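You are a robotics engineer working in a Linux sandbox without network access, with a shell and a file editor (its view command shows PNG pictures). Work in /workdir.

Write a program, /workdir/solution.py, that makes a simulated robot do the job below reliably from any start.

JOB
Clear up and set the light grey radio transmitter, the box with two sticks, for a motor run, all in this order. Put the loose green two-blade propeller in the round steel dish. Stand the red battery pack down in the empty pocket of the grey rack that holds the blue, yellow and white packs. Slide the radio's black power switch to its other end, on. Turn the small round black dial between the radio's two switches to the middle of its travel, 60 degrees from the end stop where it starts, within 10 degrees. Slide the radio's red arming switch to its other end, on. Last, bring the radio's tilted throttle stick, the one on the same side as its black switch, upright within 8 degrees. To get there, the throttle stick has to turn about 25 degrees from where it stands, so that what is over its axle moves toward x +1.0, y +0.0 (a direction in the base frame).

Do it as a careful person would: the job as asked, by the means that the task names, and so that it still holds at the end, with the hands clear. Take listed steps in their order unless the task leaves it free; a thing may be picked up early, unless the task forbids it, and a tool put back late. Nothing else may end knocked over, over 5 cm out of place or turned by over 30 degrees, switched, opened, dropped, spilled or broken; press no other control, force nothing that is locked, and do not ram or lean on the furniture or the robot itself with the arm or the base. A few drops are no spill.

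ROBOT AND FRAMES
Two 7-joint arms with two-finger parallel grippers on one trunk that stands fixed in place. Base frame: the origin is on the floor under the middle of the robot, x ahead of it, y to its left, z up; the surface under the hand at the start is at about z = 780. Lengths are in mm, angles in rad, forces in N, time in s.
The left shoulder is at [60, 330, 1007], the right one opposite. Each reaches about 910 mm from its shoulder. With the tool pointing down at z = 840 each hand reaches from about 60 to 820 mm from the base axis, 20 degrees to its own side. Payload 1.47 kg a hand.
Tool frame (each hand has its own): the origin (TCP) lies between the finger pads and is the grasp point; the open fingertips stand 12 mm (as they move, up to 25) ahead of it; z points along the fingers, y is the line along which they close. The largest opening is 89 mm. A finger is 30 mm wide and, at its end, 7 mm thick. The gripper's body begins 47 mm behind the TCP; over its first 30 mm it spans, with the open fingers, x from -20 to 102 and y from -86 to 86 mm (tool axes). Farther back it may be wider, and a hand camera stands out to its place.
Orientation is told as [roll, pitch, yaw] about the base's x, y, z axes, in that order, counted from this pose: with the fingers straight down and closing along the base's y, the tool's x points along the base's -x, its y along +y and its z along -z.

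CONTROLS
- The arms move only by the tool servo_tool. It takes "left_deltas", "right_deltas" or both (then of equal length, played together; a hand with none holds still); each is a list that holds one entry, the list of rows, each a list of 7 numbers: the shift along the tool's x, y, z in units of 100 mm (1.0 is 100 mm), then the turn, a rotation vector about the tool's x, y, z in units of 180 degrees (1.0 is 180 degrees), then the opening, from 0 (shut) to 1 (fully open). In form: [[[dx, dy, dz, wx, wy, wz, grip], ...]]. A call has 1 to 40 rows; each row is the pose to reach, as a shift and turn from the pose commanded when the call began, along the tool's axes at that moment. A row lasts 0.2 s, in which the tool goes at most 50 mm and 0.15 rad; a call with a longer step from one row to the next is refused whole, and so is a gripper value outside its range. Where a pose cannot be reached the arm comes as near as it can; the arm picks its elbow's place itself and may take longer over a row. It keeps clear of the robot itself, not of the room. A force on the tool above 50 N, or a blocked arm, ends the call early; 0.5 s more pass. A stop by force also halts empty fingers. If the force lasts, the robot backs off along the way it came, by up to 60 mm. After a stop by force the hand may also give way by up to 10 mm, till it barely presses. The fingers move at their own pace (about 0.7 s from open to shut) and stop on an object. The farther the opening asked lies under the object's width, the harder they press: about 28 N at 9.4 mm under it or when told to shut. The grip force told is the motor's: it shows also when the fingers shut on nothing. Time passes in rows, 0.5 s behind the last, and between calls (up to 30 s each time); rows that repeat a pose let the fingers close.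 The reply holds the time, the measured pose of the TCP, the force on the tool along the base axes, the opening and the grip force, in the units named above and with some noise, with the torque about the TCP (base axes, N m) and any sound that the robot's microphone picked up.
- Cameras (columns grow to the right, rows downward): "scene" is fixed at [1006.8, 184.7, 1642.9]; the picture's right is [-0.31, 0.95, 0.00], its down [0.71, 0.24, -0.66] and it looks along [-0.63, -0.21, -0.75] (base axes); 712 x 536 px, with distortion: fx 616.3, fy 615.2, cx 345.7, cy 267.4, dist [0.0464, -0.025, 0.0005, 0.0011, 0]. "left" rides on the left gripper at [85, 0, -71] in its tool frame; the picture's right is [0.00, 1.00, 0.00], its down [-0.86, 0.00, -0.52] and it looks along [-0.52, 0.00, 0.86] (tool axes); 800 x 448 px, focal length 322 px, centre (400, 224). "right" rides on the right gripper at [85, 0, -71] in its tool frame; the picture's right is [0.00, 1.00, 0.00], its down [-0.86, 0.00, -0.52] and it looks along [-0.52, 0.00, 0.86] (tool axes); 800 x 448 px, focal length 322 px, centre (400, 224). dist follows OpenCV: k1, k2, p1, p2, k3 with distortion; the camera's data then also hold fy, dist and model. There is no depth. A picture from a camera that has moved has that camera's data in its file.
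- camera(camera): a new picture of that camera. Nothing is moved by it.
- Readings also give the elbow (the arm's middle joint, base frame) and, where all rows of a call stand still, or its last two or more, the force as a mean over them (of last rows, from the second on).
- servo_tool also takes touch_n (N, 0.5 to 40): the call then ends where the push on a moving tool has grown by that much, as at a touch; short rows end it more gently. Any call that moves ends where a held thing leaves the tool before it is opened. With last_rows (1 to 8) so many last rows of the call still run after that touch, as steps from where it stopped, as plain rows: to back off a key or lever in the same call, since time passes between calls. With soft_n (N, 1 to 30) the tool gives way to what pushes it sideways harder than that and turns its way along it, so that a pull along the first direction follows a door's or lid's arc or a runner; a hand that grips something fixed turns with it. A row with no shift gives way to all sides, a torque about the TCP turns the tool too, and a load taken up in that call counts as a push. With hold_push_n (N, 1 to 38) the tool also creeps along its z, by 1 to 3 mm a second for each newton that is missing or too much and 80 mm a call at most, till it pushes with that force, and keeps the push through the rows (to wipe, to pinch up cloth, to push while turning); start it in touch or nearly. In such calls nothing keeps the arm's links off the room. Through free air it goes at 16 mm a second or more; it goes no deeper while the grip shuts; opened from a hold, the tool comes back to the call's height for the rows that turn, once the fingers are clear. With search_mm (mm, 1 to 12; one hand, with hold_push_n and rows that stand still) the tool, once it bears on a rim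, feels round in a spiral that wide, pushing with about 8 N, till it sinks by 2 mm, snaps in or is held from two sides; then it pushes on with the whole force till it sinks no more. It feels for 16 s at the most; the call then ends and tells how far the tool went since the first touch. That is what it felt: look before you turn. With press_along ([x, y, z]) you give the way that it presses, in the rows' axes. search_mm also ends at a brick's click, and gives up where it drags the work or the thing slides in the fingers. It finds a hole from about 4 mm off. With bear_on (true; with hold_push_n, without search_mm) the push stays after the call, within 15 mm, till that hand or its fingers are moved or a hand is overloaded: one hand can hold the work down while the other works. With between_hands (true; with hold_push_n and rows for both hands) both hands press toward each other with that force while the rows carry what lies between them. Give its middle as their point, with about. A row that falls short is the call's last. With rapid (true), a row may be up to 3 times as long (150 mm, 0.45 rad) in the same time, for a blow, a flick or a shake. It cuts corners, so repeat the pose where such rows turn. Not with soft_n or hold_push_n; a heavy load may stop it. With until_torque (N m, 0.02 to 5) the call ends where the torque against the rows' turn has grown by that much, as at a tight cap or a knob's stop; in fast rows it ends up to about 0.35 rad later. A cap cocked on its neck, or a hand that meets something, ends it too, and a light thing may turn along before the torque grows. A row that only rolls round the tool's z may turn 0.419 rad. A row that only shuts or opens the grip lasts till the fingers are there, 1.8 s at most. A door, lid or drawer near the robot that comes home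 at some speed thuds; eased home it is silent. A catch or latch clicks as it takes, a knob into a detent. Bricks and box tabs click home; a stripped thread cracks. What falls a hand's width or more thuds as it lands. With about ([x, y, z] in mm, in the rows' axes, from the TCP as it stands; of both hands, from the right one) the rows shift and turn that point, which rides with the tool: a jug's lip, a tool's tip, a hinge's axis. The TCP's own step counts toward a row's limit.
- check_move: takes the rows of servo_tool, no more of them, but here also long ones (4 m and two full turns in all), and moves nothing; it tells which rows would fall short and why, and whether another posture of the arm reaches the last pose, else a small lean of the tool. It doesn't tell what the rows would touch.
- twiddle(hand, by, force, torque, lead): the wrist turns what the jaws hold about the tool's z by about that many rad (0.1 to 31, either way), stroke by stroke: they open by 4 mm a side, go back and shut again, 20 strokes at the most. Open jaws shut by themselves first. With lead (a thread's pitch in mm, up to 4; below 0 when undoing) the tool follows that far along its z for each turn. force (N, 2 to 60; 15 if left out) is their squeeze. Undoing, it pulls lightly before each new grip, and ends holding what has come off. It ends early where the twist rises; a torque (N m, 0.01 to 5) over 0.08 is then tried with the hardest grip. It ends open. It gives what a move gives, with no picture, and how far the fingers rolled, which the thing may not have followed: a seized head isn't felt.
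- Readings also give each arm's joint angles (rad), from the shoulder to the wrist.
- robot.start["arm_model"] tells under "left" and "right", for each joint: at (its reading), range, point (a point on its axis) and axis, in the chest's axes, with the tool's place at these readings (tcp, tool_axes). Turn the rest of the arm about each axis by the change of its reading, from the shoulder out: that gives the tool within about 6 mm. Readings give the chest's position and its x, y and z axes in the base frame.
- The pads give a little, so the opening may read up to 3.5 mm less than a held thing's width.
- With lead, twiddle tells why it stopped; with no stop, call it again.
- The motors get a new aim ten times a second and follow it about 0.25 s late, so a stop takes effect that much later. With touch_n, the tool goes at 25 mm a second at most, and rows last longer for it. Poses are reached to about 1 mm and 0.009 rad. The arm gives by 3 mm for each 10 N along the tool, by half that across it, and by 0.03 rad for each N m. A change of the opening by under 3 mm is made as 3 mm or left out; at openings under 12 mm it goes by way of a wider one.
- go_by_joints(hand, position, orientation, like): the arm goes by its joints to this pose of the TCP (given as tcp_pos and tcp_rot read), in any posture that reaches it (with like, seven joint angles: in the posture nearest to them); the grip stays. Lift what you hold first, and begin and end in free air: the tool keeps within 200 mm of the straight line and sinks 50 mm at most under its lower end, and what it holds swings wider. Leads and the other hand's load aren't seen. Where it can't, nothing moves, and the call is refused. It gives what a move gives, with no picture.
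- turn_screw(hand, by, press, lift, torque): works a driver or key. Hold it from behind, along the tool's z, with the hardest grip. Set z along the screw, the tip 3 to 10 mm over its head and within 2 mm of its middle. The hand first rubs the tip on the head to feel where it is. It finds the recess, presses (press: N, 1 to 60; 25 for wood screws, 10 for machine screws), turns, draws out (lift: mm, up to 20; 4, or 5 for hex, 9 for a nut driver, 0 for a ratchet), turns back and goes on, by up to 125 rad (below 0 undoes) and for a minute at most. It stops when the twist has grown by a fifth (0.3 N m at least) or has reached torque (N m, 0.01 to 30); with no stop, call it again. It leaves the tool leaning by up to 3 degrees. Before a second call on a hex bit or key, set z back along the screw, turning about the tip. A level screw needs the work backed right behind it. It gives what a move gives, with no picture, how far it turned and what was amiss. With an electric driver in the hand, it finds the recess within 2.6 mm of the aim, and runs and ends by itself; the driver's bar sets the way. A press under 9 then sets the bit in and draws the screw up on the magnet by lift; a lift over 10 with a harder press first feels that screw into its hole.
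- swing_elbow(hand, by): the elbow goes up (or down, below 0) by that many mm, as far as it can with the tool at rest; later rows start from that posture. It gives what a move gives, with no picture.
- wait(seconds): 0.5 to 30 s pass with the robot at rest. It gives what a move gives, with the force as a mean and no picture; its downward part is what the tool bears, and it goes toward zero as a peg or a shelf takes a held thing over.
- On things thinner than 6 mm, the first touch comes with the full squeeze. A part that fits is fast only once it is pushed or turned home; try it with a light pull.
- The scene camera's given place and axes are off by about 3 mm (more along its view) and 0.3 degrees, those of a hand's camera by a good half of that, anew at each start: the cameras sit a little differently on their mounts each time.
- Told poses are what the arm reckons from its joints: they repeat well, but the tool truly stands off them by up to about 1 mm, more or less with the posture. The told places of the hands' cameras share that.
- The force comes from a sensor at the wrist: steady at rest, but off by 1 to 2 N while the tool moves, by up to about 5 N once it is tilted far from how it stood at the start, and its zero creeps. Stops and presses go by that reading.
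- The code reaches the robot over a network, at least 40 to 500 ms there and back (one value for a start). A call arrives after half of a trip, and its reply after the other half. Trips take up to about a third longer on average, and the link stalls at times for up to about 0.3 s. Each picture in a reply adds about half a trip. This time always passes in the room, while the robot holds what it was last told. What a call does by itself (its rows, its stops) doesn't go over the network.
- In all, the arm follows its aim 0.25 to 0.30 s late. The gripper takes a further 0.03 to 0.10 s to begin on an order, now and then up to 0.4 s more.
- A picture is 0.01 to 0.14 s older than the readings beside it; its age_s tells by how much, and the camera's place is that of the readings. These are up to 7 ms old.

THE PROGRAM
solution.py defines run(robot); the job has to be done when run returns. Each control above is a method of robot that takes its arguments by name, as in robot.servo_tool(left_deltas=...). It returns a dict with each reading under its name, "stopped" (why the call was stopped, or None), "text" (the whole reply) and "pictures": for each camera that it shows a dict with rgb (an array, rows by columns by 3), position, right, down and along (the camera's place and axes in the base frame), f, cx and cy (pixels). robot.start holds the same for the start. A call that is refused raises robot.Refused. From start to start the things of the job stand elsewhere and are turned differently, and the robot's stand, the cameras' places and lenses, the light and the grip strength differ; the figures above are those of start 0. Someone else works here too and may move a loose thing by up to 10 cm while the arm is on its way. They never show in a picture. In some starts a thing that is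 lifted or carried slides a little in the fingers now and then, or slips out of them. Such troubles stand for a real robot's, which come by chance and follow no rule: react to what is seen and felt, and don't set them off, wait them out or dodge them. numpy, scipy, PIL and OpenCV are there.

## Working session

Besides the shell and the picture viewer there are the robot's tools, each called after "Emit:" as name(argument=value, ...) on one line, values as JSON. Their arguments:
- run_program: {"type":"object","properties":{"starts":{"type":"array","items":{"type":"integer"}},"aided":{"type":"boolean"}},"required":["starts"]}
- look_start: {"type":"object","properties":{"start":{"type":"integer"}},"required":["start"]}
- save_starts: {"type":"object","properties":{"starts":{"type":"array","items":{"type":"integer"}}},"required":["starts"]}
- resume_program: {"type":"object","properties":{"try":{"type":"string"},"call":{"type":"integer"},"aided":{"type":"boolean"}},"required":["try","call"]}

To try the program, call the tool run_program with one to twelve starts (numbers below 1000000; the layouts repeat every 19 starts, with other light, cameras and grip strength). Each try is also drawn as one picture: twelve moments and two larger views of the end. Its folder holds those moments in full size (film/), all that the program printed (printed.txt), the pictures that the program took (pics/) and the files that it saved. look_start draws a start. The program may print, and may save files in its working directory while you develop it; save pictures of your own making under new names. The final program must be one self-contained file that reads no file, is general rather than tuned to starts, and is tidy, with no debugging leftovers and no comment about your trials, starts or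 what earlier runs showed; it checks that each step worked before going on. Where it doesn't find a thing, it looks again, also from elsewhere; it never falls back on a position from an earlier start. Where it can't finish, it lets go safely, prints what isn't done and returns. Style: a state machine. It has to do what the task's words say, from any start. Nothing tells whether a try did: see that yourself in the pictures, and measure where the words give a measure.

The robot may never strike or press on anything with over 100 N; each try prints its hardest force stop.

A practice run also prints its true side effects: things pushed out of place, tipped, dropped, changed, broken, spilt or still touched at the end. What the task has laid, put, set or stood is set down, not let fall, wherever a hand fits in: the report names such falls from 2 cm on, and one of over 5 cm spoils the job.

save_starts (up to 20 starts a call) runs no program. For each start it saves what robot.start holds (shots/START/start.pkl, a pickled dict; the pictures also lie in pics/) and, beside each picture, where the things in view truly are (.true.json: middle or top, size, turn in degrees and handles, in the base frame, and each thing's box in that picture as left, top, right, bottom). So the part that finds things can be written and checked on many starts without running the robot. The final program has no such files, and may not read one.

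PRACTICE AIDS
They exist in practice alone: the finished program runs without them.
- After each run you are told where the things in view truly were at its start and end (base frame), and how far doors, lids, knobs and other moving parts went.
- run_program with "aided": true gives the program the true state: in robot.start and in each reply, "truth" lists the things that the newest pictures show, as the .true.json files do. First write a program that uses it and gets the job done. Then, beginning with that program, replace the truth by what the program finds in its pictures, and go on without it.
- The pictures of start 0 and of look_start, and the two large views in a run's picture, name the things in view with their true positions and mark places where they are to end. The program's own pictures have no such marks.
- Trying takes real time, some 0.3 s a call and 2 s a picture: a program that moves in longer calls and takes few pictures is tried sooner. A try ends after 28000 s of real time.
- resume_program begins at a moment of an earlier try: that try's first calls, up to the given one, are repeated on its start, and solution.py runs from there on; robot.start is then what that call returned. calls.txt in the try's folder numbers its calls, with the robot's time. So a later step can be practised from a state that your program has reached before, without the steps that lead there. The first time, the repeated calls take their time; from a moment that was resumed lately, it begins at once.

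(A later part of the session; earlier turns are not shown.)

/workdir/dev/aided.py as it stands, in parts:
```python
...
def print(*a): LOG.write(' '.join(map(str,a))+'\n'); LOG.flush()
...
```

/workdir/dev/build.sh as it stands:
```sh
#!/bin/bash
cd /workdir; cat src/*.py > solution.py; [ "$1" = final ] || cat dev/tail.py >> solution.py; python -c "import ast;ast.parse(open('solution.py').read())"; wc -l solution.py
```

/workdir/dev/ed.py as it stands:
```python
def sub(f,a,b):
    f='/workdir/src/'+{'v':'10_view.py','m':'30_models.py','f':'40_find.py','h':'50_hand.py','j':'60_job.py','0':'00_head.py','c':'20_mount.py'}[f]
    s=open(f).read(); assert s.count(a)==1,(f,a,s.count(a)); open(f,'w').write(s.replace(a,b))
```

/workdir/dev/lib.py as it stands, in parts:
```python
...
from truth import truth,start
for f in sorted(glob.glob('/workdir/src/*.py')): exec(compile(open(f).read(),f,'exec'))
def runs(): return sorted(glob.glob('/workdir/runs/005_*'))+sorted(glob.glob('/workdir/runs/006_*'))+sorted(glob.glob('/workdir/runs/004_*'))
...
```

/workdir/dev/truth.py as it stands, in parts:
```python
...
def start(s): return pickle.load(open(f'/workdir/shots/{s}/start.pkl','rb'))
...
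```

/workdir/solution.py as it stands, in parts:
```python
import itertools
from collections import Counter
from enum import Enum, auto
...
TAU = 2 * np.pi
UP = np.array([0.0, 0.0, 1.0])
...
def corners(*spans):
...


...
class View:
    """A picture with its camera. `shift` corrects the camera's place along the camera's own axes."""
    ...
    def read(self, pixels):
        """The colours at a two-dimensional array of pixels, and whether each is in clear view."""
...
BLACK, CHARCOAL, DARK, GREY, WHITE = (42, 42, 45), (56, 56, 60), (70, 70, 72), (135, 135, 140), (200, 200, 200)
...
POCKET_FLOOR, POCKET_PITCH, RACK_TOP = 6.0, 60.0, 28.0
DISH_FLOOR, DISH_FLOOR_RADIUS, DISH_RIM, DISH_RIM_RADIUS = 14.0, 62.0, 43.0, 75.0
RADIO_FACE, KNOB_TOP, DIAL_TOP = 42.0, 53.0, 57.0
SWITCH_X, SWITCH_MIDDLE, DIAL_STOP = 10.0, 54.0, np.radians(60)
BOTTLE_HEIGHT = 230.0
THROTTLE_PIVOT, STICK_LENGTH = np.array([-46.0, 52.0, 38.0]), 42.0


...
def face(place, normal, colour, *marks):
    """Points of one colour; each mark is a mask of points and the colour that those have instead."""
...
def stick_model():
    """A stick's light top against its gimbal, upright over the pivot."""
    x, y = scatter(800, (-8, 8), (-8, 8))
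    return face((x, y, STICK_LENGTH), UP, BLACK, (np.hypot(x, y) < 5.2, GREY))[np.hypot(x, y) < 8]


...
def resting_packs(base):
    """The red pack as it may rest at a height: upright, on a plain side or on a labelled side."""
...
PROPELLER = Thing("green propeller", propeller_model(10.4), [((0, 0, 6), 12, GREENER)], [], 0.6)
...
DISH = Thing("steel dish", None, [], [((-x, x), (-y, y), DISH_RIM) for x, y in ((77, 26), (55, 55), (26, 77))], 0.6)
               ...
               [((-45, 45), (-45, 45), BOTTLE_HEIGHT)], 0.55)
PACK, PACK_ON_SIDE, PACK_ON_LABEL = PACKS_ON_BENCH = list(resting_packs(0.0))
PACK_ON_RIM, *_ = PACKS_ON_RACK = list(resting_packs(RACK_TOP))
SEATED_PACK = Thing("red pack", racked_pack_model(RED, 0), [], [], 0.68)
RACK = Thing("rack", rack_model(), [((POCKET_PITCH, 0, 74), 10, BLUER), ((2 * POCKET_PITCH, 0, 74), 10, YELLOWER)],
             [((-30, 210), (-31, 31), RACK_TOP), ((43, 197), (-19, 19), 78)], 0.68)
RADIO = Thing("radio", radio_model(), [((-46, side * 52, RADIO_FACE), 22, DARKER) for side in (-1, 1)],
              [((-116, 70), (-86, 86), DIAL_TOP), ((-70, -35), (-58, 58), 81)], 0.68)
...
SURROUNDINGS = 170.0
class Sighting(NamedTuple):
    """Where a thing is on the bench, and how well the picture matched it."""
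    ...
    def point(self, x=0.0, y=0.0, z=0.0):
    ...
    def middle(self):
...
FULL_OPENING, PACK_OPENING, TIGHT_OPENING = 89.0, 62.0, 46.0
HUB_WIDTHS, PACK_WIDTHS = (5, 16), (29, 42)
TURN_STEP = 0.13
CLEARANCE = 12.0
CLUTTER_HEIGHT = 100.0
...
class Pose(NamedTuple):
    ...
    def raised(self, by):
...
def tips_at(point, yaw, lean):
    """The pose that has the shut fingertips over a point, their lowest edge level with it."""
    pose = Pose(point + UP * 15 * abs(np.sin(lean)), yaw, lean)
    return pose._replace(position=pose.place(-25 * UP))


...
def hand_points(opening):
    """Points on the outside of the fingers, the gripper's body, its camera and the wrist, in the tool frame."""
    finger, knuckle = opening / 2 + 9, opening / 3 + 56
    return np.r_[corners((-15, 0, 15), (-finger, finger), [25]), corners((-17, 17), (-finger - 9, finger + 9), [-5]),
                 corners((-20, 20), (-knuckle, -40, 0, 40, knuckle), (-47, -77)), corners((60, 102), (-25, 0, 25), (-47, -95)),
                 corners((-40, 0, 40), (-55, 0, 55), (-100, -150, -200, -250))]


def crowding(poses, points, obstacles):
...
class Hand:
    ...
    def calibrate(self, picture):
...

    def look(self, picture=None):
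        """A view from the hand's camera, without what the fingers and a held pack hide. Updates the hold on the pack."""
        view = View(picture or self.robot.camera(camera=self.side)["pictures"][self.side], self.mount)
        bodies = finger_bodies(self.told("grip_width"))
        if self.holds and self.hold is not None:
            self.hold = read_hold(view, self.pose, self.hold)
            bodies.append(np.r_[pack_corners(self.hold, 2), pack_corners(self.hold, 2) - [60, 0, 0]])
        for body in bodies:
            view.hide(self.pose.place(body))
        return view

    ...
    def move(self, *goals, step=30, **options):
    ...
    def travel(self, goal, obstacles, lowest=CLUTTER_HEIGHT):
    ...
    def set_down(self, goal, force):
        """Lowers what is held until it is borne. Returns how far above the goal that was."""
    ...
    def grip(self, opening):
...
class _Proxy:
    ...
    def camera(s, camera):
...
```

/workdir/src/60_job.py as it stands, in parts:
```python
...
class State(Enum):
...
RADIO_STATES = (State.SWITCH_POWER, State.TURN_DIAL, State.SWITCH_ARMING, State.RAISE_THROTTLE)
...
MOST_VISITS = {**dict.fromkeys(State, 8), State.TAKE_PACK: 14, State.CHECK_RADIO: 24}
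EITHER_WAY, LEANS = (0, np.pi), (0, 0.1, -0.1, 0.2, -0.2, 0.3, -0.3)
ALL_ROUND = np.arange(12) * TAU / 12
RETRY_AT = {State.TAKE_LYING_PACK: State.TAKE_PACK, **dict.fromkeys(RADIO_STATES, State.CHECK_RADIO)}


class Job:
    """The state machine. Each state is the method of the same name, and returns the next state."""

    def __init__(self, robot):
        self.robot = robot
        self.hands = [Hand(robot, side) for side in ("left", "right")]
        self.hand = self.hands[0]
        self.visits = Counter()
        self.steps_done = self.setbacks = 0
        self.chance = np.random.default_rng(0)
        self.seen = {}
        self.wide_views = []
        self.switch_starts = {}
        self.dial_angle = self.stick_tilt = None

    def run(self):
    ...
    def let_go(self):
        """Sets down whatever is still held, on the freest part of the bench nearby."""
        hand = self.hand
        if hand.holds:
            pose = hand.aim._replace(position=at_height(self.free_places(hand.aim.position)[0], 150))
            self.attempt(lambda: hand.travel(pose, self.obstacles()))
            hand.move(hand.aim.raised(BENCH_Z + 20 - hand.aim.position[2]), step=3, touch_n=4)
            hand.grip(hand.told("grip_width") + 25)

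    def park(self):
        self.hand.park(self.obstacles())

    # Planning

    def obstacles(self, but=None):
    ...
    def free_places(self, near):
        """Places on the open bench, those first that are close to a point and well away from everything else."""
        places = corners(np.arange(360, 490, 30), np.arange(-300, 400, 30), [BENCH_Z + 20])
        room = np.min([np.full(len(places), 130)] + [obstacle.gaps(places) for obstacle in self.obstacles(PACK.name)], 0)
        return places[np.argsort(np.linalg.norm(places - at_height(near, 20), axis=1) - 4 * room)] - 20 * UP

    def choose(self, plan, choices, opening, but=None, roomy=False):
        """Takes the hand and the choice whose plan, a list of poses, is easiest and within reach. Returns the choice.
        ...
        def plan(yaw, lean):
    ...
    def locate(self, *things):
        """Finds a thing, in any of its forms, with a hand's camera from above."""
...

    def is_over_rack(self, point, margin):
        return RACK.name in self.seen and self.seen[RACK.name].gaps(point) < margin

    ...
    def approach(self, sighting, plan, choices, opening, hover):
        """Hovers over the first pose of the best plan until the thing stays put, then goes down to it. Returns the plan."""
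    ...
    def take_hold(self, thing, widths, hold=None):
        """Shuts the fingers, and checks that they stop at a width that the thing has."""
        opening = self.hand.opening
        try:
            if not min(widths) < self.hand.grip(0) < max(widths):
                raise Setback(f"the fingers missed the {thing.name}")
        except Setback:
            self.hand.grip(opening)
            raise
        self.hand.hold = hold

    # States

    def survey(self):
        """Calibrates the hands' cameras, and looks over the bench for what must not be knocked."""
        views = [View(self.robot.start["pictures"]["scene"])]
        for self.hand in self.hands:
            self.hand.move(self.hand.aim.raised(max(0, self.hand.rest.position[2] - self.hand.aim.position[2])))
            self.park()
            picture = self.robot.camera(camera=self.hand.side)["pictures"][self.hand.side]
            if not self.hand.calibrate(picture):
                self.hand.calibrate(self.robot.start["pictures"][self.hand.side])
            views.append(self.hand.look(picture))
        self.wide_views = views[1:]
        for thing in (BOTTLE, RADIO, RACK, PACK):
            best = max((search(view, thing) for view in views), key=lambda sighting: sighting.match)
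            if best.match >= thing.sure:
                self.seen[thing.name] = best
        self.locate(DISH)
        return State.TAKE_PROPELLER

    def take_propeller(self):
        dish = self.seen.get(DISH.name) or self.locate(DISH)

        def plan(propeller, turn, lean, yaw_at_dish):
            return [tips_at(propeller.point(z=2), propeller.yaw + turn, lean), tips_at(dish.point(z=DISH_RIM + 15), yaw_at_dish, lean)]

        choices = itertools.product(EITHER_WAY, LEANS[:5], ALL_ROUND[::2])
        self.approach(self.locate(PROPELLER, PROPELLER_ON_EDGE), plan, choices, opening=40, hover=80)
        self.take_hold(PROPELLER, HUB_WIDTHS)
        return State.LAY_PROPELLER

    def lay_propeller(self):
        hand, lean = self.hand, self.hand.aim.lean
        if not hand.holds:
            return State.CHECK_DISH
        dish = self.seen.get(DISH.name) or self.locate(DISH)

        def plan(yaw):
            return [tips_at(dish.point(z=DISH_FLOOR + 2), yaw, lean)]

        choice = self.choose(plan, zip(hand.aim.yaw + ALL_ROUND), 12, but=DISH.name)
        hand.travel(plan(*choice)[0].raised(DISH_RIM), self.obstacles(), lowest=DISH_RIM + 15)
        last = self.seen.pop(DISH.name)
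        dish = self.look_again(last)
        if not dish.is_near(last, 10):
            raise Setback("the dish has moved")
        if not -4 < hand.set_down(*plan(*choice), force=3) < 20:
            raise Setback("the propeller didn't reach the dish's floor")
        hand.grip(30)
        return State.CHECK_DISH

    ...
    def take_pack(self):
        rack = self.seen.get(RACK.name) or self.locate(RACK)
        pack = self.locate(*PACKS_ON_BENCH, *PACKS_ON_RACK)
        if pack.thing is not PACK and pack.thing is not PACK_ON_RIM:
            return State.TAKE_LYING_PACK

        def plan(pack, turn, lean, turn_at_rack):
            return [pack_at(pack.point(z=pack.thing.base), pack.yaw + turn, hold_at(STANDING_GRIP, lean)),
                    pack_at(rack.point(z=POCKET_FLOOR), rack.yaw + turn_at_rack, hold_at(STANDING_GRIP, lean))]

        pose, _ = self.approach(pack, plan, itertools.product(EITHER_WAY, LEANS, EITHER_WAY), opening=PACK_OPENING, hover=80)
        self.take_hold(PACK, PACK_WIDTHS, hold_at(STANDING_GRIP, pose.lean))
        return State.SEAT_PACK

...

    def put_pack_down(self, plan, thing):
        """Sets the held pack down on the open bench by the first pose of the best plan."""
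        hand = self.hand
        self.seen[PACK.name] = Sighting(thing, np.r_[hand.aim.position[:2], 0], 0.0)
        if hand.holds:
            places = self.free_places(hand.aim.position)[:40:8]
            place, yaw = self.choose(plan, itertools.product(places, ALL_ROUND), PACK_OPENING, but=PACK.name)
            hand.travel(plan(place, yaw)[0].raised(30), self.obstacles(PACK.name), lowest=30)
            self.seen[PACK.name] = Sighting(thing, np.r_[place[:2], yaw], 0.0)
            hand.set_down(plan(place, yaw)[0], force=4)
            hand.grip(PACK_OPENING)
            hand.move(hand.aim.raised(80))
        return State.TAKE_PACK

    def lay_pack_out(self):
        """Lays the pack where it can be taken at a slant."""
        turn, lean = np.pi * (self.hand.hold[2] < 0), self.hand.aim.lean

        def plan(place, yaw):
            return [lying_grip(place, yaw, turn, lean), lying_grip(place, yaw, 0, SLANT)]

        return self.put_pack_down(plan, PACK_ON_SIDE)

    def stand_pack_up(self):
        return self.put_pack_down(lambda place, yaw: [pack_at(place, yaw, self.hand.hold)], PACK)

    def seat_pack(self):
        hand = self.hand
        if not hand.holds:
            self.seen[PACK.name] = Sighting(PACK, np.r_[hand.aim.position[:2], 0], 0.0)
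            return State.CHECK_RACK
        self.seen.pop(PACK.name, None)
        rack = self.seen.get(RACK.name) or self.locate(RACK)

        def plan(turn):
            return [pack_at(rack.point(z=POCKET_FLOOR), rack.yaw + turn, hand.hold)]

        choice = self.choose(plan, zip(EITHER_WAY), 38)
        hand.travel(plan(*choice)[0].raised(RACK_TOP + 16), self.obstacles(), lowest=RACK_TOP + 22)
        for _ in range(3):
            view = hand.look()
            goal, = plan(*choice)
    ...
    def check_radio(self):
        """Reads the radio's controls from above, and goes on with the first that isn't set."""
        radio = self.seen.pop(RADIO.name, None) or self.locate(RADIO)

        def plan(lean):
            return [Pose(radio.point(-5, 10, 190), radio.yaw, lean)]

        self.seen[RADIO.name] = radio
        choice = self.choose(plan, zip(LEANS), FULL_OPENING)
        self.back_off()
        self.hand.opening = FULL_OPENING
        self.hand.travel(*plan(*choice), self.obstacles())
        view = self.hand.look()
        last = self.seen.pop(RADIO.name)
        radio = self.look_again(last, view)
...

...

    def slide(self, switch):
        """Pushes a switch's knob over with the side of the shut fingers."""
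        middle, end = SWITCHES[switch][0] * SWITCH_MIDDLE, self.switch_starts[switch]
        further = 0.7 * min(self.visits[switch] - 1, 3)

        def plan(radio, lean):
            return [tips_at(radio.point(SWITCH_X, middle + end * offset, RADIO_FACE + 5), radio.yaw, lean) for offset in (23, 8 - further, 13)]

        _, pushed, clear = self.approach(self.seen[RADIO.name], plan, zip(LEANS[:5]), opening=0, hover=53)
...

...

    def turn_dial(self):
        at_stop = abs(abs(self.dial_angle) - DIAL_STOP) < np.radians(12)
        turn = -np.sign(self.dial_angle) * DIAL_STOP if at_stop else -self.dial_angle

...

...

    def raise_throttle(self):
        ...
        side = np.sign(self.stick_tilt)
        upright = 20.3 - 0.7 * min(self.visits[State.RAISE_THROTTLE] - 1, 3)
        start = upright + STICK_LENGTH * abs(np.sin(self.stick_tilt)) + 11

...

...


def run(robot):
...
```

Emit:
run_program(starts=[0,1,2], aided=true)

```text
start 0: the program ran to its end; ended at 147 s after 106 calls; force stops 0; side effects: none; picture: runs/018_start0/film.png
truly, at the start (base frame, mm): two-blade test propeller middle [280.0, -336.0, 786.0], turned -67.0 degrees; dish top [535.0, -450.0, 794.0], turned -90.0 degrees; flight pack middle [445.0, 331.0, 816.0], turned 179.0 degrees; first rack pocket top [522.0, 340.0, 786.0], turned 29.0 degrees; radio power switch middle [590.0, 70.0, 828.0], slid to 0.0 (shut 0.0, open 12.0); model dial middle [580.0, 10.0, 830.0], turned to -60.0 degrees (shut -60.0, open 60.0); arming switch middle [590.0, -38.0, 828.0], slid to 0.0 (shut 0.0, open 12.0); throttle stick middle [521.0, 62.0, 846.0], turned to -25.0 degrees (shut -25.0, open 25.0); yaw gimbal middle [534.0, 62.0, 818.0], turned to 0.0 degrees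 (shut -25.0, open 25.0); roll stick middle [534.0, -42.0, 849.0], turned to 0.0 degrees (shut -25.0, open 25.0); pitch gimbal middle [534.0, -42.0, 818.0], turned to -0.0 degrees (shut -25.0, open 25.0); flight pack middle [575.0, 369.0, 822.0], turned 29.0 degrees; radio transmitter middle [583.0, 10.0, 804.0], turned -90.0 degrees; alcohol spray bottle trigger middle [260.0, -469.0, 960.0], turned to -0.0 degrees (shut 0.0, open 20.0); cell checker middle [550.0, -250.0, 794.0], turned -90.0 degrees
truly, at the end (base frame, mm): two-blade test propeller middle [536.0, -452.0, 800.0], turned -68.0 degrees; dish top [535.0, -450.0, 794.0], turned -90.0 degrees; flight pack middle [479.0, 239.0, 816.0], turned -120.0 degrees; first rack pocket top [522.0, 340.0, 786.0], turned 29.0 degrees; radio power switch middle [590.0, 70.0, 828.0], slid to 0.0 (shut 0.0, open 12.0); model dial middle [580.0, 10.0, 830.0], turned to -60.0 degrees (shut -60.0, open 60.0); arming switch middle [590.0, -38.0, 828.0], slid to 0.0 (shut 0.0, open 12.0); throttle stick middle [521.0, 62.0, 846.0], turned to -25.0 degrees (shut -25.0, open 25.0); alcohol spray bottle trigger middle [260.0, -469.0, 960.0], turned to -0.0 degrees (shut 0.0, open 20.0); alcohol spray bottle middle [260.0, -500.0, 892.0], turned -90.0 degrees; sponge middle [385.0, -490.0, 796.0]; flight pack middle [575.0, 369.0, 822.0], turned 29.0 degrees; steel parts dish middle [535.0, -450.0, 801.0], turned -90.0 degrees; cell checker middle [550.0, -250.0, 794.0], turned -90.0 degrees; flight pack middle [627.0, 399.0, 822.0], turned 29.0 degrees; battery rack middle [601.0, 384.0, 794.0], turned 29.0 degrees
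truly, parts that move: radio power switch slides from 0 (shut) to 12 (open) mm: 0 at the start, 0 to 0 on the way, 0 at the end; model dial turns from -60 (shut) to 60 (open) degrees: -60 at the start, -60 to -60 on the way, -60 at the end; arming switch slides from 0 (shut) to 12 (open) mm: 0 at the start, 0 to 0 on the way, 0 at the end; throttle stick turns from -25 (shut) to 25 (open) degrees: -25 at the start, -25 to -25 on the way, -25 at the end; yaw gimbal turns from -25 (shut) to 25 (open) degrees: 0 at the start, 0 to 0 on the way, 0 at the end; roll stick turns from -25 (shut) to 25 (open) degrees: 0 at the start, 0 to 0 on the way, 0 at the end; pitch gimbal turns from -25 (shut) to 25 (open) degrees: -0 at the start, -0 to -0 on the way, -0 at the end; alcohol spray bottle trigger turns from 0 (shut) to 20 (open) degrees: -0 at the start, -0 to -0 on the way, -0 at the end
SEAT_PACK: the rack isn't to be seen
Stopped at SEAT_PACK: the rack isn't to be seen. Not done: stand the red pack in the rack; slide the power switch on; turn the dial to the middle; slide the arming switch on; bring the throttle stick upright.

start 1: the program ran to its end; ended at 90 s after 83 calls; force stops 0; side effects: none; picture: runs/018_start1/film.png
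truly, at the start (base frame, mm): two-blade test propeller middle [371.0, -449.0, 786.0], turned 35.0 degrees; dish top [535.0, -550.0, 794.0], turned -90.0 degrees; flight pack middle [356.0, 162.0, 816.0], turned 10.0 degrees; first rack pocket top [642.0, 174.0, 786.0], turned 158.0 degrees; radio power switch middle [590.0, -30.0, 828.0], slid to 0.0 (shut 0.0, open 12.0); model dial middle [580.0, -90.0, 830.0], turned to -60.0 degrees (shut -60.0, open 60.0); arming switch middle [590.0, -138.0, 828.0], slid to 0.0 (shut 0.0, open 12.0); throttle stick middle [521.0, -38.0, 846.0], turned to -25.0 degrees (shut -25.0, open 25.0); roll stick middle [534.0, -142.0, 849.0], turned to 0.0 degrees (shut -25.0, open 25.0); yaw gimbal middle [534.0, -38.0, 818.0], turned to 0.0 degrees (shut -25.0, open 25.0); pitch gimbal middle [534.0, -142.0, 818.0], turned to -0.0 degrees (shut -25.0, open 25.0); flight pack middle [476.0, 242.0, 822.0], turned 158.0 degrees; flight pack middle [531.0, 219.0, 822.0], turned 158.0 degrees; radio transmitter middle [583.0, -90.0, 804.0], turned -90.0 degrees; flight pack middle [587.0, 197.0, 822.0], turned 158.0 degrees; cell checker middle [550.0, -350.0, 794.0], turned -90.0 degrees
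truly, at the end (base frame, mm): two-blade test propeller middle [363.0, 91.0, 786.0], turned -180.0 degrees; dish top [535.0, -550.0, 794.0], turned -90.0 degrees; flight pack middle [356.0, 162.0, 816.0], turned 10.0 degrees; first rack pocket top [642.0, 174.0, 786.0], turned 158.0 degrees; radio power switch middle [590.0, -30.0, 828.0], slid to 0.0 (shut 0.0, open 12.0); model dial middle [580.0, -90.0, 830.0], turned to -60.0 degrees (shut -60.0, open 60.0); arming switch middle [590.0, -138.0, 828.0], slid to 0.0 (shut 0.0, open 12.0); throttle stick middle [521.0, -38.0, 846.0], turned to -25.0 degrees (shut -25.0, open 25.0); alcohol spray bottle trigger middle [260.0, -569.0, 960.0], turned to -0.0 degrees (shut 0.0, open 20.0); flight pack middle [476.0, 242.0, 822.0], turned 158.0 degrees; flight pack middle [531.0, 219.0, 822.0], turned 158.0 degrees; alcohol spray bottle middle [260.0, -600.0, 892.0], turned -90.0 degrees; roll stick middle [534.0, -142.0, 849.0], turned to 0.0 degrees (shut -25.0, open 25.0); cell checker middle [550.0, -350.0, 794.0], turned -90.0 degrees; pitch gimbal middle [534.0, -142.0, 818.0], turned to -0.0 degrees (shut -25.0, open 25.0); flight pack middle [587.0, 197.0, 822.0], turned 158.0 degrees
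truly, parts that move: radio power switch slides from 0 (shut) to 12 (open) mm: 0 at the start, 0 to 0 on the way, 0 at the end; model dial turns from -60 (shut) to 60 (open) degrees: -60 at the start, -60 to -60 on the way, -60 at the end; arming switch slides from 0 (shut) to 12 (open) mm: 0 at the start, 0 to 0 on the way, 0 at the end; throttle stick turns from -25 (shut) to 25 (open) degrees: -25 at the start, -25 to -25 on the way, -25 at the end; roll stick turns from -25 (shut) to 25 (open) degrees: 0 at the start, 0 to 0 on the way, 0 at the end; yaw gimbal turns from -25 (shut) to 25 (open) degrees: 0 at the start, 0 to 0 on the way, 0 at the end; pitch gimbal turns from -25 (shut) to 25 (open) degrees: -0 at the start, -0 to -0 on the way, -0 at the end; alcohol spray bottle trigger turns from 0 (shut) to 20 (open) degrees: -0 at the start, -0 to -0 on the way, -0 at the end
LAY_PROPELLER: the steel dish isn't to be seen
Stopped at LAY_PROPELLER: the steel dish isn't to be seen. Not done: put the propeller in the dish; stand the red pack in the rack; slide the power switch on; turn the dial to the middle; slide the arming switch on; bring the throttle stick upright.

start 2: the program ran to its end; ended at 90 s after 72 calls; force stops 0; side effects: none; picture: runs/018_start2/film.png
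truly, at the start (base frame, mm): two-blade test propeller middle [311.0, -177.0, 786.0], turned -3.0 degrees; dish top [585.0, -550.0, 794.0], turned -90.0 degrees; flight pack middle [388.0, 56.0, 816.0], turned -176.0 degrees; first rack pocket top [539.0, 365.0, 786.0], turned -14.0 degrees; radio power switch middle [640.0, -30.0, 828.0], slid to 0.0 (shut 0.0, open 12.0); model dial middle [630.0, -90.0, 830.0], turned to -60.0 degrees (shut -60.0, open 60.0); arming switch middle [640.0, -138.0, 828.0], slid to 0.0 (shut 0.0, open 12.0); throttle stick middle [571.0, -38.0, 846.0], turned to -25.0 degrees (shut -25.0, open 25.0); roll stick middle [584.0, -142.0, 849.0], turned to 0.0 degrees (shut -25.0, open 25.0); pitch gimbal middle [584.0, -142.0, 818.0], turned to -0.0 degrees (shut -25.0, open 25.0); alcohol spray bottle trigger middle [310.0, -569.0, 960.0], turned to -0.0 degrees (shut 0.0, open 20.0); yaw gimbal middle [584.0, -38.0, 818.0], turned to 0.0 degrees (shut -25.0, open 25.0); radio transmitter middle [633.0, -90.0, 804.0], turned -90.0 degrees; flight pack middle [597.0, 350.0, 822.0], turned -14.0 degrees; cell checker middle [600.0, -350.0, 794.0], turned -90.0 degrees
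truly, at the end (base frame, mm): two-blade test propeller middle [479.0, 121.0, 786.0], turned 1.0 degrees; dish top [585.0, -550.0, 794.0], turned -90.0 degrees; flight pack middle [388.0, 56.0, 816.0], turned -176.0 degrees; first rack pocket top [539.0, 365.0, 786.0], turned -14.0 degrees; radio power switch middle [640.0, -30.0, 828.0], slid to 0.0 (shut 0.0, open 12.0); model dial middle [630.0, -90.0, 830.0], turned to -60.0 degrees (shut -60.0, open 60.0); arming switch middle [640.0, -138.0, 828.0], slid to 0.0 (shut 0.0, open 12.0); throttle stick middle [571.0, -38.0, 846.0], turned to -25.0 degrees (shut -25.0, open 25.0); alcohol spray bottle trigger middle [310.0, -569.0, 960.0], turned to -0.0 degrees (shut 0.0, open 20.0); alcohol spray bottle middle [310.0, -600.0, 892.0], turned -90.0 degrees; flight pack middle [597.0, 350.0, 822.0], turned -14.0 degrees; roll stick middle [584.0, -142.0, 849.0], turned to 0.0 degrees (shut -25.0, open 25.0); cell checker middle [600.0, -350.0, 794.0], turned -90.0 degrees; sponge middle [435.0, -590.0, 796.0]; pitch gimbal middle [584.0, -142.0, 818.0], turned to -0.0 degrees (shut -25.0, open 25.0); battery rack middle [626.0, 343.0, 794.0], turned -14.0 degrees
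truly, parts that move: radio power switch slides from 0 (shut) to 12 (open) mm: 0 at the start, 0 to 0 on the way, 0 at the end; model dial turns from -60 (shut) to 60 (open) degrees: -60 at the start, -60 to -60 on the way, -60 at the end; arming switch slides from 0 (shut) to 12 (open) mm: 0 at the start, 0 to 0 on the way, 0 at the end; throttle stick turns from -25 (shut) to 25 (open) degrees: -25 at the start, -25 to -25 on the way, -25 at the end; roll stick turns from -25 (shut) to 25 (open) degrees: 0 at the start, 0 to 0 on the way, 0 at the end; pitch gimbal turns from -25 (shut) to 25 (open) degrees: -0 at the start, -0 to -0 on the way, -0 at the end; alcohol spray bottle trigger turns from 0 (shut) to 20 (open) degrees: -0 at the start, -0 to -0 on the way, -0 at the end; yaw gimbal turns from -25 (shut) to 25 (open) degrees: 0 at the start, 0 to 0 on the way, 0 at the end
LAY_PROPELLER: the steel dish isn't to be seen
Stopped at LAY_PROPELLER: the steel dish isn't to be seen. Not done: put the propeller in the dish; stand the red pack in the rack; slide the power switch on; turn the dial to the middle; slide the arming switch on; bring the throttle stick upright.
```

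```bash
cd /workdir/dev && python - <<'E'
from ed import sub
sub('j','''            raise
        self.hand.hold = hold
''','''            raise
        self.hand.hold = hold
        del self.seen[thing.name]

    def note_under_hand(self, thing):
        """Notes that a thing has just left the hand, so that it is first looked for here."""
        self.seen[thing.name] = Sighting(thing, np.r_[self.hand.aim.position[:2], self.hand.aim.yaw], 0.0)
''')
sub('j','for obstacle in self.obstacles(PACK.name)], 0)','for obstacle in self.obstacles()], 0)')
sub('j','''        if not hand.holds:
            return State.CHECK_DISH
''','''        if not hand.holds:
            self.note_under_hand(PROPELLER)
            return State.CHECK_DISH
''')
sub('j','''        self.seen[PACK.name] = Sighting(thing, np.r_[hand.aim.position[:2], 0], 0.0)
        if hand.holds:
            places = self.free_places(hand.aim.position)[:40:8]
            place, yaw = self.choose(plan, itertools.product(places, ALL_ROUND), PACK_OPENING, but=PACK.name)
            hand.travel(plan(place, yaw)[0].raised(30), self.obstacles(PACK.name), lowest=30)
            self.seen[PACK.name] = Sighting(thing, np.r_[place[:2], yaw], 0.0)
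            hand.set_down(plan(place, yaw)[0], force=4)
            hand.grip(PACK_OPENING)
            hand.move(hand.aim.raised(80))
        return State.TAKE_PACK
''','''        if hand.holds:
            places = self.free_places(hand.aim.position)[:40:8]
            goal = plan(*self.choose(plan, itertools.product(places, ALL_ROUND), PACK_OPENING))[0]
            hand.travel(goal.raised(30), self.obstacles(), lowest=30)
            hand.set_down(goal, force=4)
            hand.grip(PACK_OPENING)
            hand.move(hand.aim.raised(80))
        self.note_under_hand(PACK)
        return State.TAKE_PACK
''')
sub('j','def put_pack_down(self, plan, thing):','def put_pack_down(self, plan):')
sub('j','return self.put_pack_down(plan, PACK_ON_SIDE)','return self.put_pack_down(plan)')
sub('j','self.hand.hold)], PACK)','self.hand.hold)])')
sub('j','''            self.seen[PACK.name] = Sighting(PACK, np.r_[hand.aim.position[:2], 0], 0.0)
            return State.CHECK_RACK
        self.seen.pop(PACK.name, None)
        rack = self.seen.get(RACK.name) or self.locate(RACK)
''','''            self.note_under_hand(PACK)
            return State.CHECK_RACK
        rack = self.seen.get(RACK.name) or self.locate(RACK)
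''')
s=open('/workdir/src/60_job.py').read()
s=s.replace('self.seen.get(RACK.name) or self.locate(RACK)','self.recall(RACK)').replace('self.seen.get(DISH.name) or self.locate(DISH)','self.recall(DISH)')
open('/workdir/src/60_job.py','w').write(s)
sub('j','''    def is_over_rack(self''','''    def recall(self, thing):
        return self.seen.get(thing.name) or self.locate(thing)

    def is_over_rack(self''')
sub('j','''        radio = self.seen.pop(RADIO.name, None) or self.locate(RADIO)
''','''        radio = self.recall(RADIO)
''')
sub('j','''        self.seen[RADIO.name] = radio
        choice = self.choose(plan, zip(LEANS), FULL_OPENING)''','''        choice = self.choose(plan, zip(LEANS), FULL_OPENING)''')
sub('j','''        for self.hand in self.hands:
            self.hand.move(self.hand.aim.raised(max(0, self.hand.rest.position[2] - self.hand.aim.position[2])))
            self.park()
            picture = self.robot.camera(camera=self.hand.side)["pictures"][self.hand.side]
            if not self.hand.calibrate(picture):
                self.hand.calibrate(self.robot.start["pictures"][self.hand.side])
            views.append(self.hand.look(picture))
''','''        for hand in self.hands:
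            hand.move(hand.aim.raised(max(0, hand.rest.position[2] - hand.aim.position[2])))
            hand.park(self.obstacles())
            picture = hand.picture()
            if not hand.calibrate(picture):
                hand.calibrate(self.robot.start["pictures"][hand.side])
            views.append(hand.look(picture))
''')
sub('j','self.hand = self.hands[0]','self.hand = self.hands[-1]')
sub('h','''    def look(self, picture=None):''','''    def picture(self):
        return self.robot.camera(camera=self.side)["pictures"][self.side]

    def look(self, picture=None):''')
sub('h','View(picture or self.robot.camera(camera=self.side)["pictures"][self.side], self.mount)','View(picture or self.picture(), self.mount)')
sub('m','PACK, PACK_ON_SIDE, PACK_ON_LABEL = PACKS_ON_BENCH = list(resting_packs(0.0))\nPACK_ON_RIM, *_ = PACKS_ON_RACK = list(resting_packs(RACK_TOP))\n','PACKS_ON_BENCH, PACKS_ON_RACK = list(resting_packs(0.0)), list(resting_packs(RACK_TOP))\nPACK, PACK_ON_RIM = PACKS_ON_BENCH[0], PACKS_ON_RACK[0]\n')
sub('0','import itertools\n','''"""Clears up the bench and sets the radio transmitter for a motor run.

Things are found by matching painted models to the pictures of the hands' cameras. The job is a state
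machine (`Job`): each step is checked by sight or touch, and begun again after a setback.
Lengths are in mm and angles in rad, in the base frame unless told otherwise.
"""
import itertools
''')
import re,glob
for f in sorted(glob.glob('/workdir/src/*.py')):
    s=open(f).read().strip('\n')+'\n'
    s=re.sub(r'\n{4,}','\n\n\n',s)
    open(f,'w').write(s if '00_' in f else '\n\n'+s)
E
cd ..; dev/build.sh final; python - <<'E'
import ast,collections
src=open('/workdir/solution.py').read(); t=ast.parse(src)
loads=collections.Counter(); defs=[]
for n in ast.walk(t):
    if isinstance(n,ast.Name) and isinstance(n.ctx,ast.Load): loads[n.id]+=1
    if isinstance(n,ast.Attribute): loads[n.attr]+=isinstance(n.ctx,ast.Load)
    if isinstance(n,(ast.FunctionDef,ast.ClassDef)): defs.append(n.name)
    if isinstance(n,ast.Name) and isinstance(n.ctx,ast.Store): defs.append(n.id)
    if isinstance(n,ast.Attribute) and isinstance(n.ctx,ast.Store): defs.append(n.attr)
    if isinstance(n,ast.alias): defs.append(n.asname or n.name)
    if isinstance(n,ast.arg): defs.append(n.arg)
print(sorted({d for d in defs if not loads[d]}))
for i,l in enumerate(src.split('\n')):
    if len(l)>125: print(i+1,len(l),l)
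E
python -m pyflakes solution.py 2>&1 | head -5; python -m pycodestyle --version 2>&1 | head -1
```

```text
1256 solution.py
['_', '__init__', 'check_dish', 'check_rack', 'check_radio', 'lay_pack_out', 'lay_propeller', 'raise_throttle', 'seat_pack', 'stand_pack_up', 'survey', 'switch_arming', 'switch_power', 'take_lying_pack', 'take_pack', 'take_propeller', 'turn_dial']
222 131     ends = [face((x, y, 36), UP, CHARCOAL, ((np.abs(x) < 6.2) & (np.abs(y) < 17), colour)), face((x, y, -36), -UP, CHARCOAL)[:200]]
374 127     """For each placing and point of a model: the colour there, whether it faces the camera and whether it is in clear view."""
445 129     return np.ones(places.shape[:-1], bool) if near is None else np.linalg.norm((places - near)[..., :2], axis=-1) < SURROUNDINGS
611 127                  corners((-20, 20), (-knuckle, -40, 0, 40, knuckle), (-47, -77)), corners((60, 102), (-25, 0, 25), (-47, -95)),
686 129         """Poses on the straight way to a goal. With `unwind` the tool turns the way that doesn't cross the last joint's stop."""
940 128         support = [sum(other.match for other in hints if np.linalg.norm(other.middle() - hint.middle()) < 40) for hint in hints]
1039 135             return [tips_at(propeller.point(z=2), propeller.yaw + turn, lean), tips_at(dish.point(z=DISH_RIM + 15), yaw_at_dish, lean)]
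1215 143             return [tips_at(radio.point(SWITCH_X, middle + end * offset, RADIO_FACE + 5), radio.yaw, lean) for offset in (23, 8 - further, 13)]
1232 129             return [tips_at(radio.point(z=RADIO_FACE + 5), radio.yaw + yaw + turn * part, lean) for part in np.linspace(0, 1, 4)]
python3.13: No module named pyflakes
python3.13: No module named pycodestyle
```

```bash
cd /workdir/dev && python - <<'E'
from ed import sub
sub('m','''    ends = [face((x, y, 36), UP, CHARCOAL, ((np.abs(x) < 6.2) & (np.abs(y) < 17), colour)), face((x, y, -36), -UP, CHARCOAL)[:200]]
''','''    stripe = (np.abs(x) < 6.2) & (np.abs(y) < 17)
    ends = [face((x, y, 36), UP, CHARCOAL, (stripe, colour)), face((x, y, -36), -UP, CHARCOAL)[:200]]
''')
sub('f','"""For each placing and point of a model: the colour there, whether it faces the camera and whether it is in clear view."""','"""For each placing and point of a model: the colour there, whether it faces the camera, and whether it shows."""')
sub('f','''    return np.ones(places.shape[:-1], bool) if near is None else np.linalg.norm((places - near)[..., :2], axis=-1) < SURROUNDINGS
''','''    return near is None or np.linalg.norm((places - near)[..., :2], axis=-1) < SURROUNDINGS
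''')
sub('h','''    return np.r_[corners((-15, 0, 15), (-finger, finger), [25]), corners((-17, 17), (-finger - 9, finger + 9), [-5]),
                 corners((-20, 20), (-knuckle, -40, 0, 40, knuckle), (-47, -77)), corners((60, 102), (-25, 0, 25), (-47, -95)),
''','''    return np.r_[corners((-15, 0, 15), (-finger, finger), [25]),
                 corners((-17, 17), (-finger - 9, finger + 9), [-5]),
                 corners((-20, 20), (-knuckle, -40, 0, 40, knuckle), (-47, -77)),
                 corners((60, 102), (-25, 0, 25), (-47, -95)),
''')
sub('h','''"""Poses on the straight way to a goal. With `unwind` the tool turns the way that doesn't cross the last joint's stop."""''','''"""Poses on the straight way to a goal. With `unwind` the tool turns so as not to cross the last joint's stop."""''')
sub('j','''        support = [sum(other.match for other in hints if np.linalg.norm(other.middle() - hint.middle()) < 40) for hint in hints]
        yield from (hints[index].middle() for index in np.argsort(support)[::-1][:5])
''','''        places = np.array([hint.middle() for hint in hints])
        support = (np.linalg.norm(places - places[:, None], axis=-1) < 40) @ [hint.match for hint in hints]
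        yield from places[np.argsort(support)[::-1][:5]]
''')
sub('j','''            return [tips_at(propeller.point(z=2), propeller.yaw + turn, lean), tips_at(dish.point(z=DISH_RIM + 15), yaw_at_dish, lean)]
''','''            return [tips_at(propeller.point(z=2), propeller.yaw + turn, lean),
                    tips_at(dish.point(z=DISH_RIM + 15), yaw_at_dish, lean)]
''')
sub('j','''        further = 0.7 * min(self.visits[switch] - 1, 3)

        def plan(radio, lean):
            return [tips_at(radio.point(SWITCH_X, middle + end * offset, RADIO_FACE + 5), radio.yaw, lean) for offset in (23, 8 - further, 13)]
''','''        pushed_over = FINGER_THICKNESS - self.overshoot(switch)

        def plan(radio, lean):
            return [tips_at(radio.point(SWITCH_X, middle + end * offset, RADIO_FACE + 5), radio.yaw, lean)
                    for offset in (FINGER_THICKNESS + SWITCH_TRAVEL + 3, pushed_over, FINGER_THICKNESS + 5)]
''')
sub('j','''    def slide(self, switch):''','''    def overshoot(self, state):
        """How much further a control is pushed after pushes that fell short."""
        return 0.7 * min(self.visits[state] - 1, 3)

    def slide(self, switch):''')
sub('j','''            return [tips_at(radio.point(z=RADIO_FACE + 5), radio.yaw + yaw + turn * part, lean) for part in np.linspace(0, 1, 4)]

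        poses = self.approach(self.seen[RADIO.name], plan, itertools.product(ALL_ROUND, LEANS[:5]), opening=34, hover=53)
''','''            return [tips_at(radio.point(z=RADIO_FACE + 5), radio.yaw + yaw + part, lean)
                    for part in np.linspace(0, turn, 4)]

        choices = itertools.product(ALL_ROUND, LEANS[:5])
        poses = self.approach(self.seen[RADIO.name], plan, choices, opening=34, hover=53)
''')
sub('j','''        upright = 20.3 - 0.7 * min(self.visits[State.RAISE_THROTTLE] - 1, 3)
''','''        upright = FINGER_WIDTH / 2 + STICK_RADIUS - self.overshoot(State.RAISE_THROTTLE)
''')
sub('j','''    def turn_dial(self):
''','''    def turn_dial(self):
        """Turns the dial between the fingers: from an end stop by half its travel, else by what its mark is off."""
''')
sub('m','''SWITCH_X, SWITCH_MIDDLE, DIAL_STOP = 10.0, 54.0, np.radians(60)
BOTTLE_HEIGHT = 230.0
THROTTLE_PIVOT, STICK_LENGTH = np.array([-46.0, 52.0, 38.0]), 42.0
''','''SWITCH_X, SWITCH_MIDDLE, SWITCH_TRAVEL, DIAL_STOP = 10.0, 54.0, 12.0, np.radians(60)
THROTTLE_PIVOT, STICK_LENGTH, STICK_RADIUS = np.array([-46.0, 52.0, 38.0]), 42.0, 5.3
BOTTLE_HEIGHT = 230.0
''')
sub('m','(np.hypot(x, y) < 5.2, GREY)','(np.hypot(x, y) < STICK_RADIUS, GREY)')
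sub('h','''TURN_STEP = 0.13
''','''FINGER_WIDTH, FINGER_THICKNESS = 30.0, 8.0
TURN_STEP = 0.13
''')
sub('h','UP * 15 * abs(np.sin(lean))','UP * FINGER_WIDTH / 2 * abs(np.sin(lean))')
sub('j','''EITHER_WAY, LEANS = (0, np.pi), (0, 0.1, -0.1, 0.2, -0.2, 0.3, -0.3)
ALL_ROUND = np.arange(12) * TAU / 12
RETRY_AT = {State.TAKE_LYING_PACK: State.TAKE_PACK, **dict.fromkeys(RADIO_STATES, State.CHECK_RADIO)}
''','''RETRY_AT = {State.TAKE_LYING_PACK: State.TAKE_PACK, **dict.fromkeys(RADIO_STATES, State.CHECK_RADIO)}
EITHER_WAY, ALL_ROUND = (0, np.pi), np.arange(12) * TAU / 12
SMALL_LEANS = (0, 0.1, -0.1, 0.2, -0.2)
LEANS = (*SMALL_LEANS, 0.3, -0.3)
''')
s=open('/workdir/src/60_job.py').read().replace('LEANS[:5]','SMALL_LEANS'); open('/workdir/src/60_job.py','w').write(s)
E
cd ..; dev/build.sh final; awk 'length>120{print NR": "length": "$0}' solution.py
```

```text
1271 solution.py
114: 124:         level = np.einsum("nsc,nc->ns", sum(colour for colour, _ in strips) / 3, np.broadcast_to(contrast, (len(edges), 3)))
151: 125:     edges = np.concatenate([line(b, a, n) for a, b, n in outline] + [line(a * mirror, b * mirror, n) for a, b, n in outline])
172: 123: REDDER, GREENER, BLUER, YELLOWER, ORANGER, DARKER = (0, 1, 0), (0, -1, 0), (0, -0.4, 1), (0, 0, -1), (0, 1, -1), (-1, 0, 0)
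195: 122:     return np.c_[points, np.broadcast_to(normal, points.shape), tint(rgb), np.linspace(0, 1, len(points), endpoint=False)]
273: 121:     return np.r_[front[front[:, 2] < 19], band, face((x, y, 36), UP, BLACK, ((np.abs(x) < 6.2) & (np.abs(y) < 17), RED))]
403: 124:     """Pattern search for the highest rating from several starts at once. Returns the ends and their ratings, best first."""
484: 122:     grain = np.sum(slope ** 2, -1) / (np.sum(np.abs(slope) ** 2, -1) + 0.05) * cv2.erode(np.uint8(clear), np.ones((5, 5)))
489: 122:     return places, sum(cv2.filter2D(np.float32(part(grain)), -1, np.float32(part(circle))) for part in (np.real, np.imag))
595: 121:     """The hold on a pack that is gripped at this point from its middle, by a tool that leans so when the pack stands."""
665: 121:         """A view from the hand's camera, without what the fingers and a held pack hide. Updates the hold on the pack."""
690: 121:         """Poses on the straight way to a goal. With `unwind` the tool turns so as not to cross the last joint's stop."""
704: 121:         """Poses that lead up, across and down to a goal, as low as is clear of the obstacles and no lower than `lowest`.
718: 121:         return self.leg(start, lifted[0], step) + self.legs(lifted, step, unwind=True) + self.leg(lifted[-1], goal, step)
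918: 125:             way = [pose for start, goal in zip([hand.aim] + poses, poses) for pose in hand.route(start, goal, obstacles, 50)]
961: 122:             sightings = [search(view, thing, place) for thing in things if not thing.base or self.is_over_rack(place, 60)]
962: 124:             best = max(sightings, key=lambda seen: seen.match * (not seen.thing.base or self.is_over_rack(seen.point(), 8)))
988: 124:         """Hovers over the first pose of the best plan until the thing stays put, then goes down to it. Returns the plan."""
1094: 125:         pose, _ = self.approach(pack, plan, itertools.product(EITHER_WAY, LEANS, EITHER_WAY), opening=PACK_OPENING, hover=80)
1099: 125:         """Comes in at a slant past the pack's top end, so as to stand it up; where there is no room for that, from above."""
1107: 122:             choices = [self.choose(lambda *choice: plan(pack, *choice), [(0, SLANT)], opening, but=PACK.name, roomy=True)]
```

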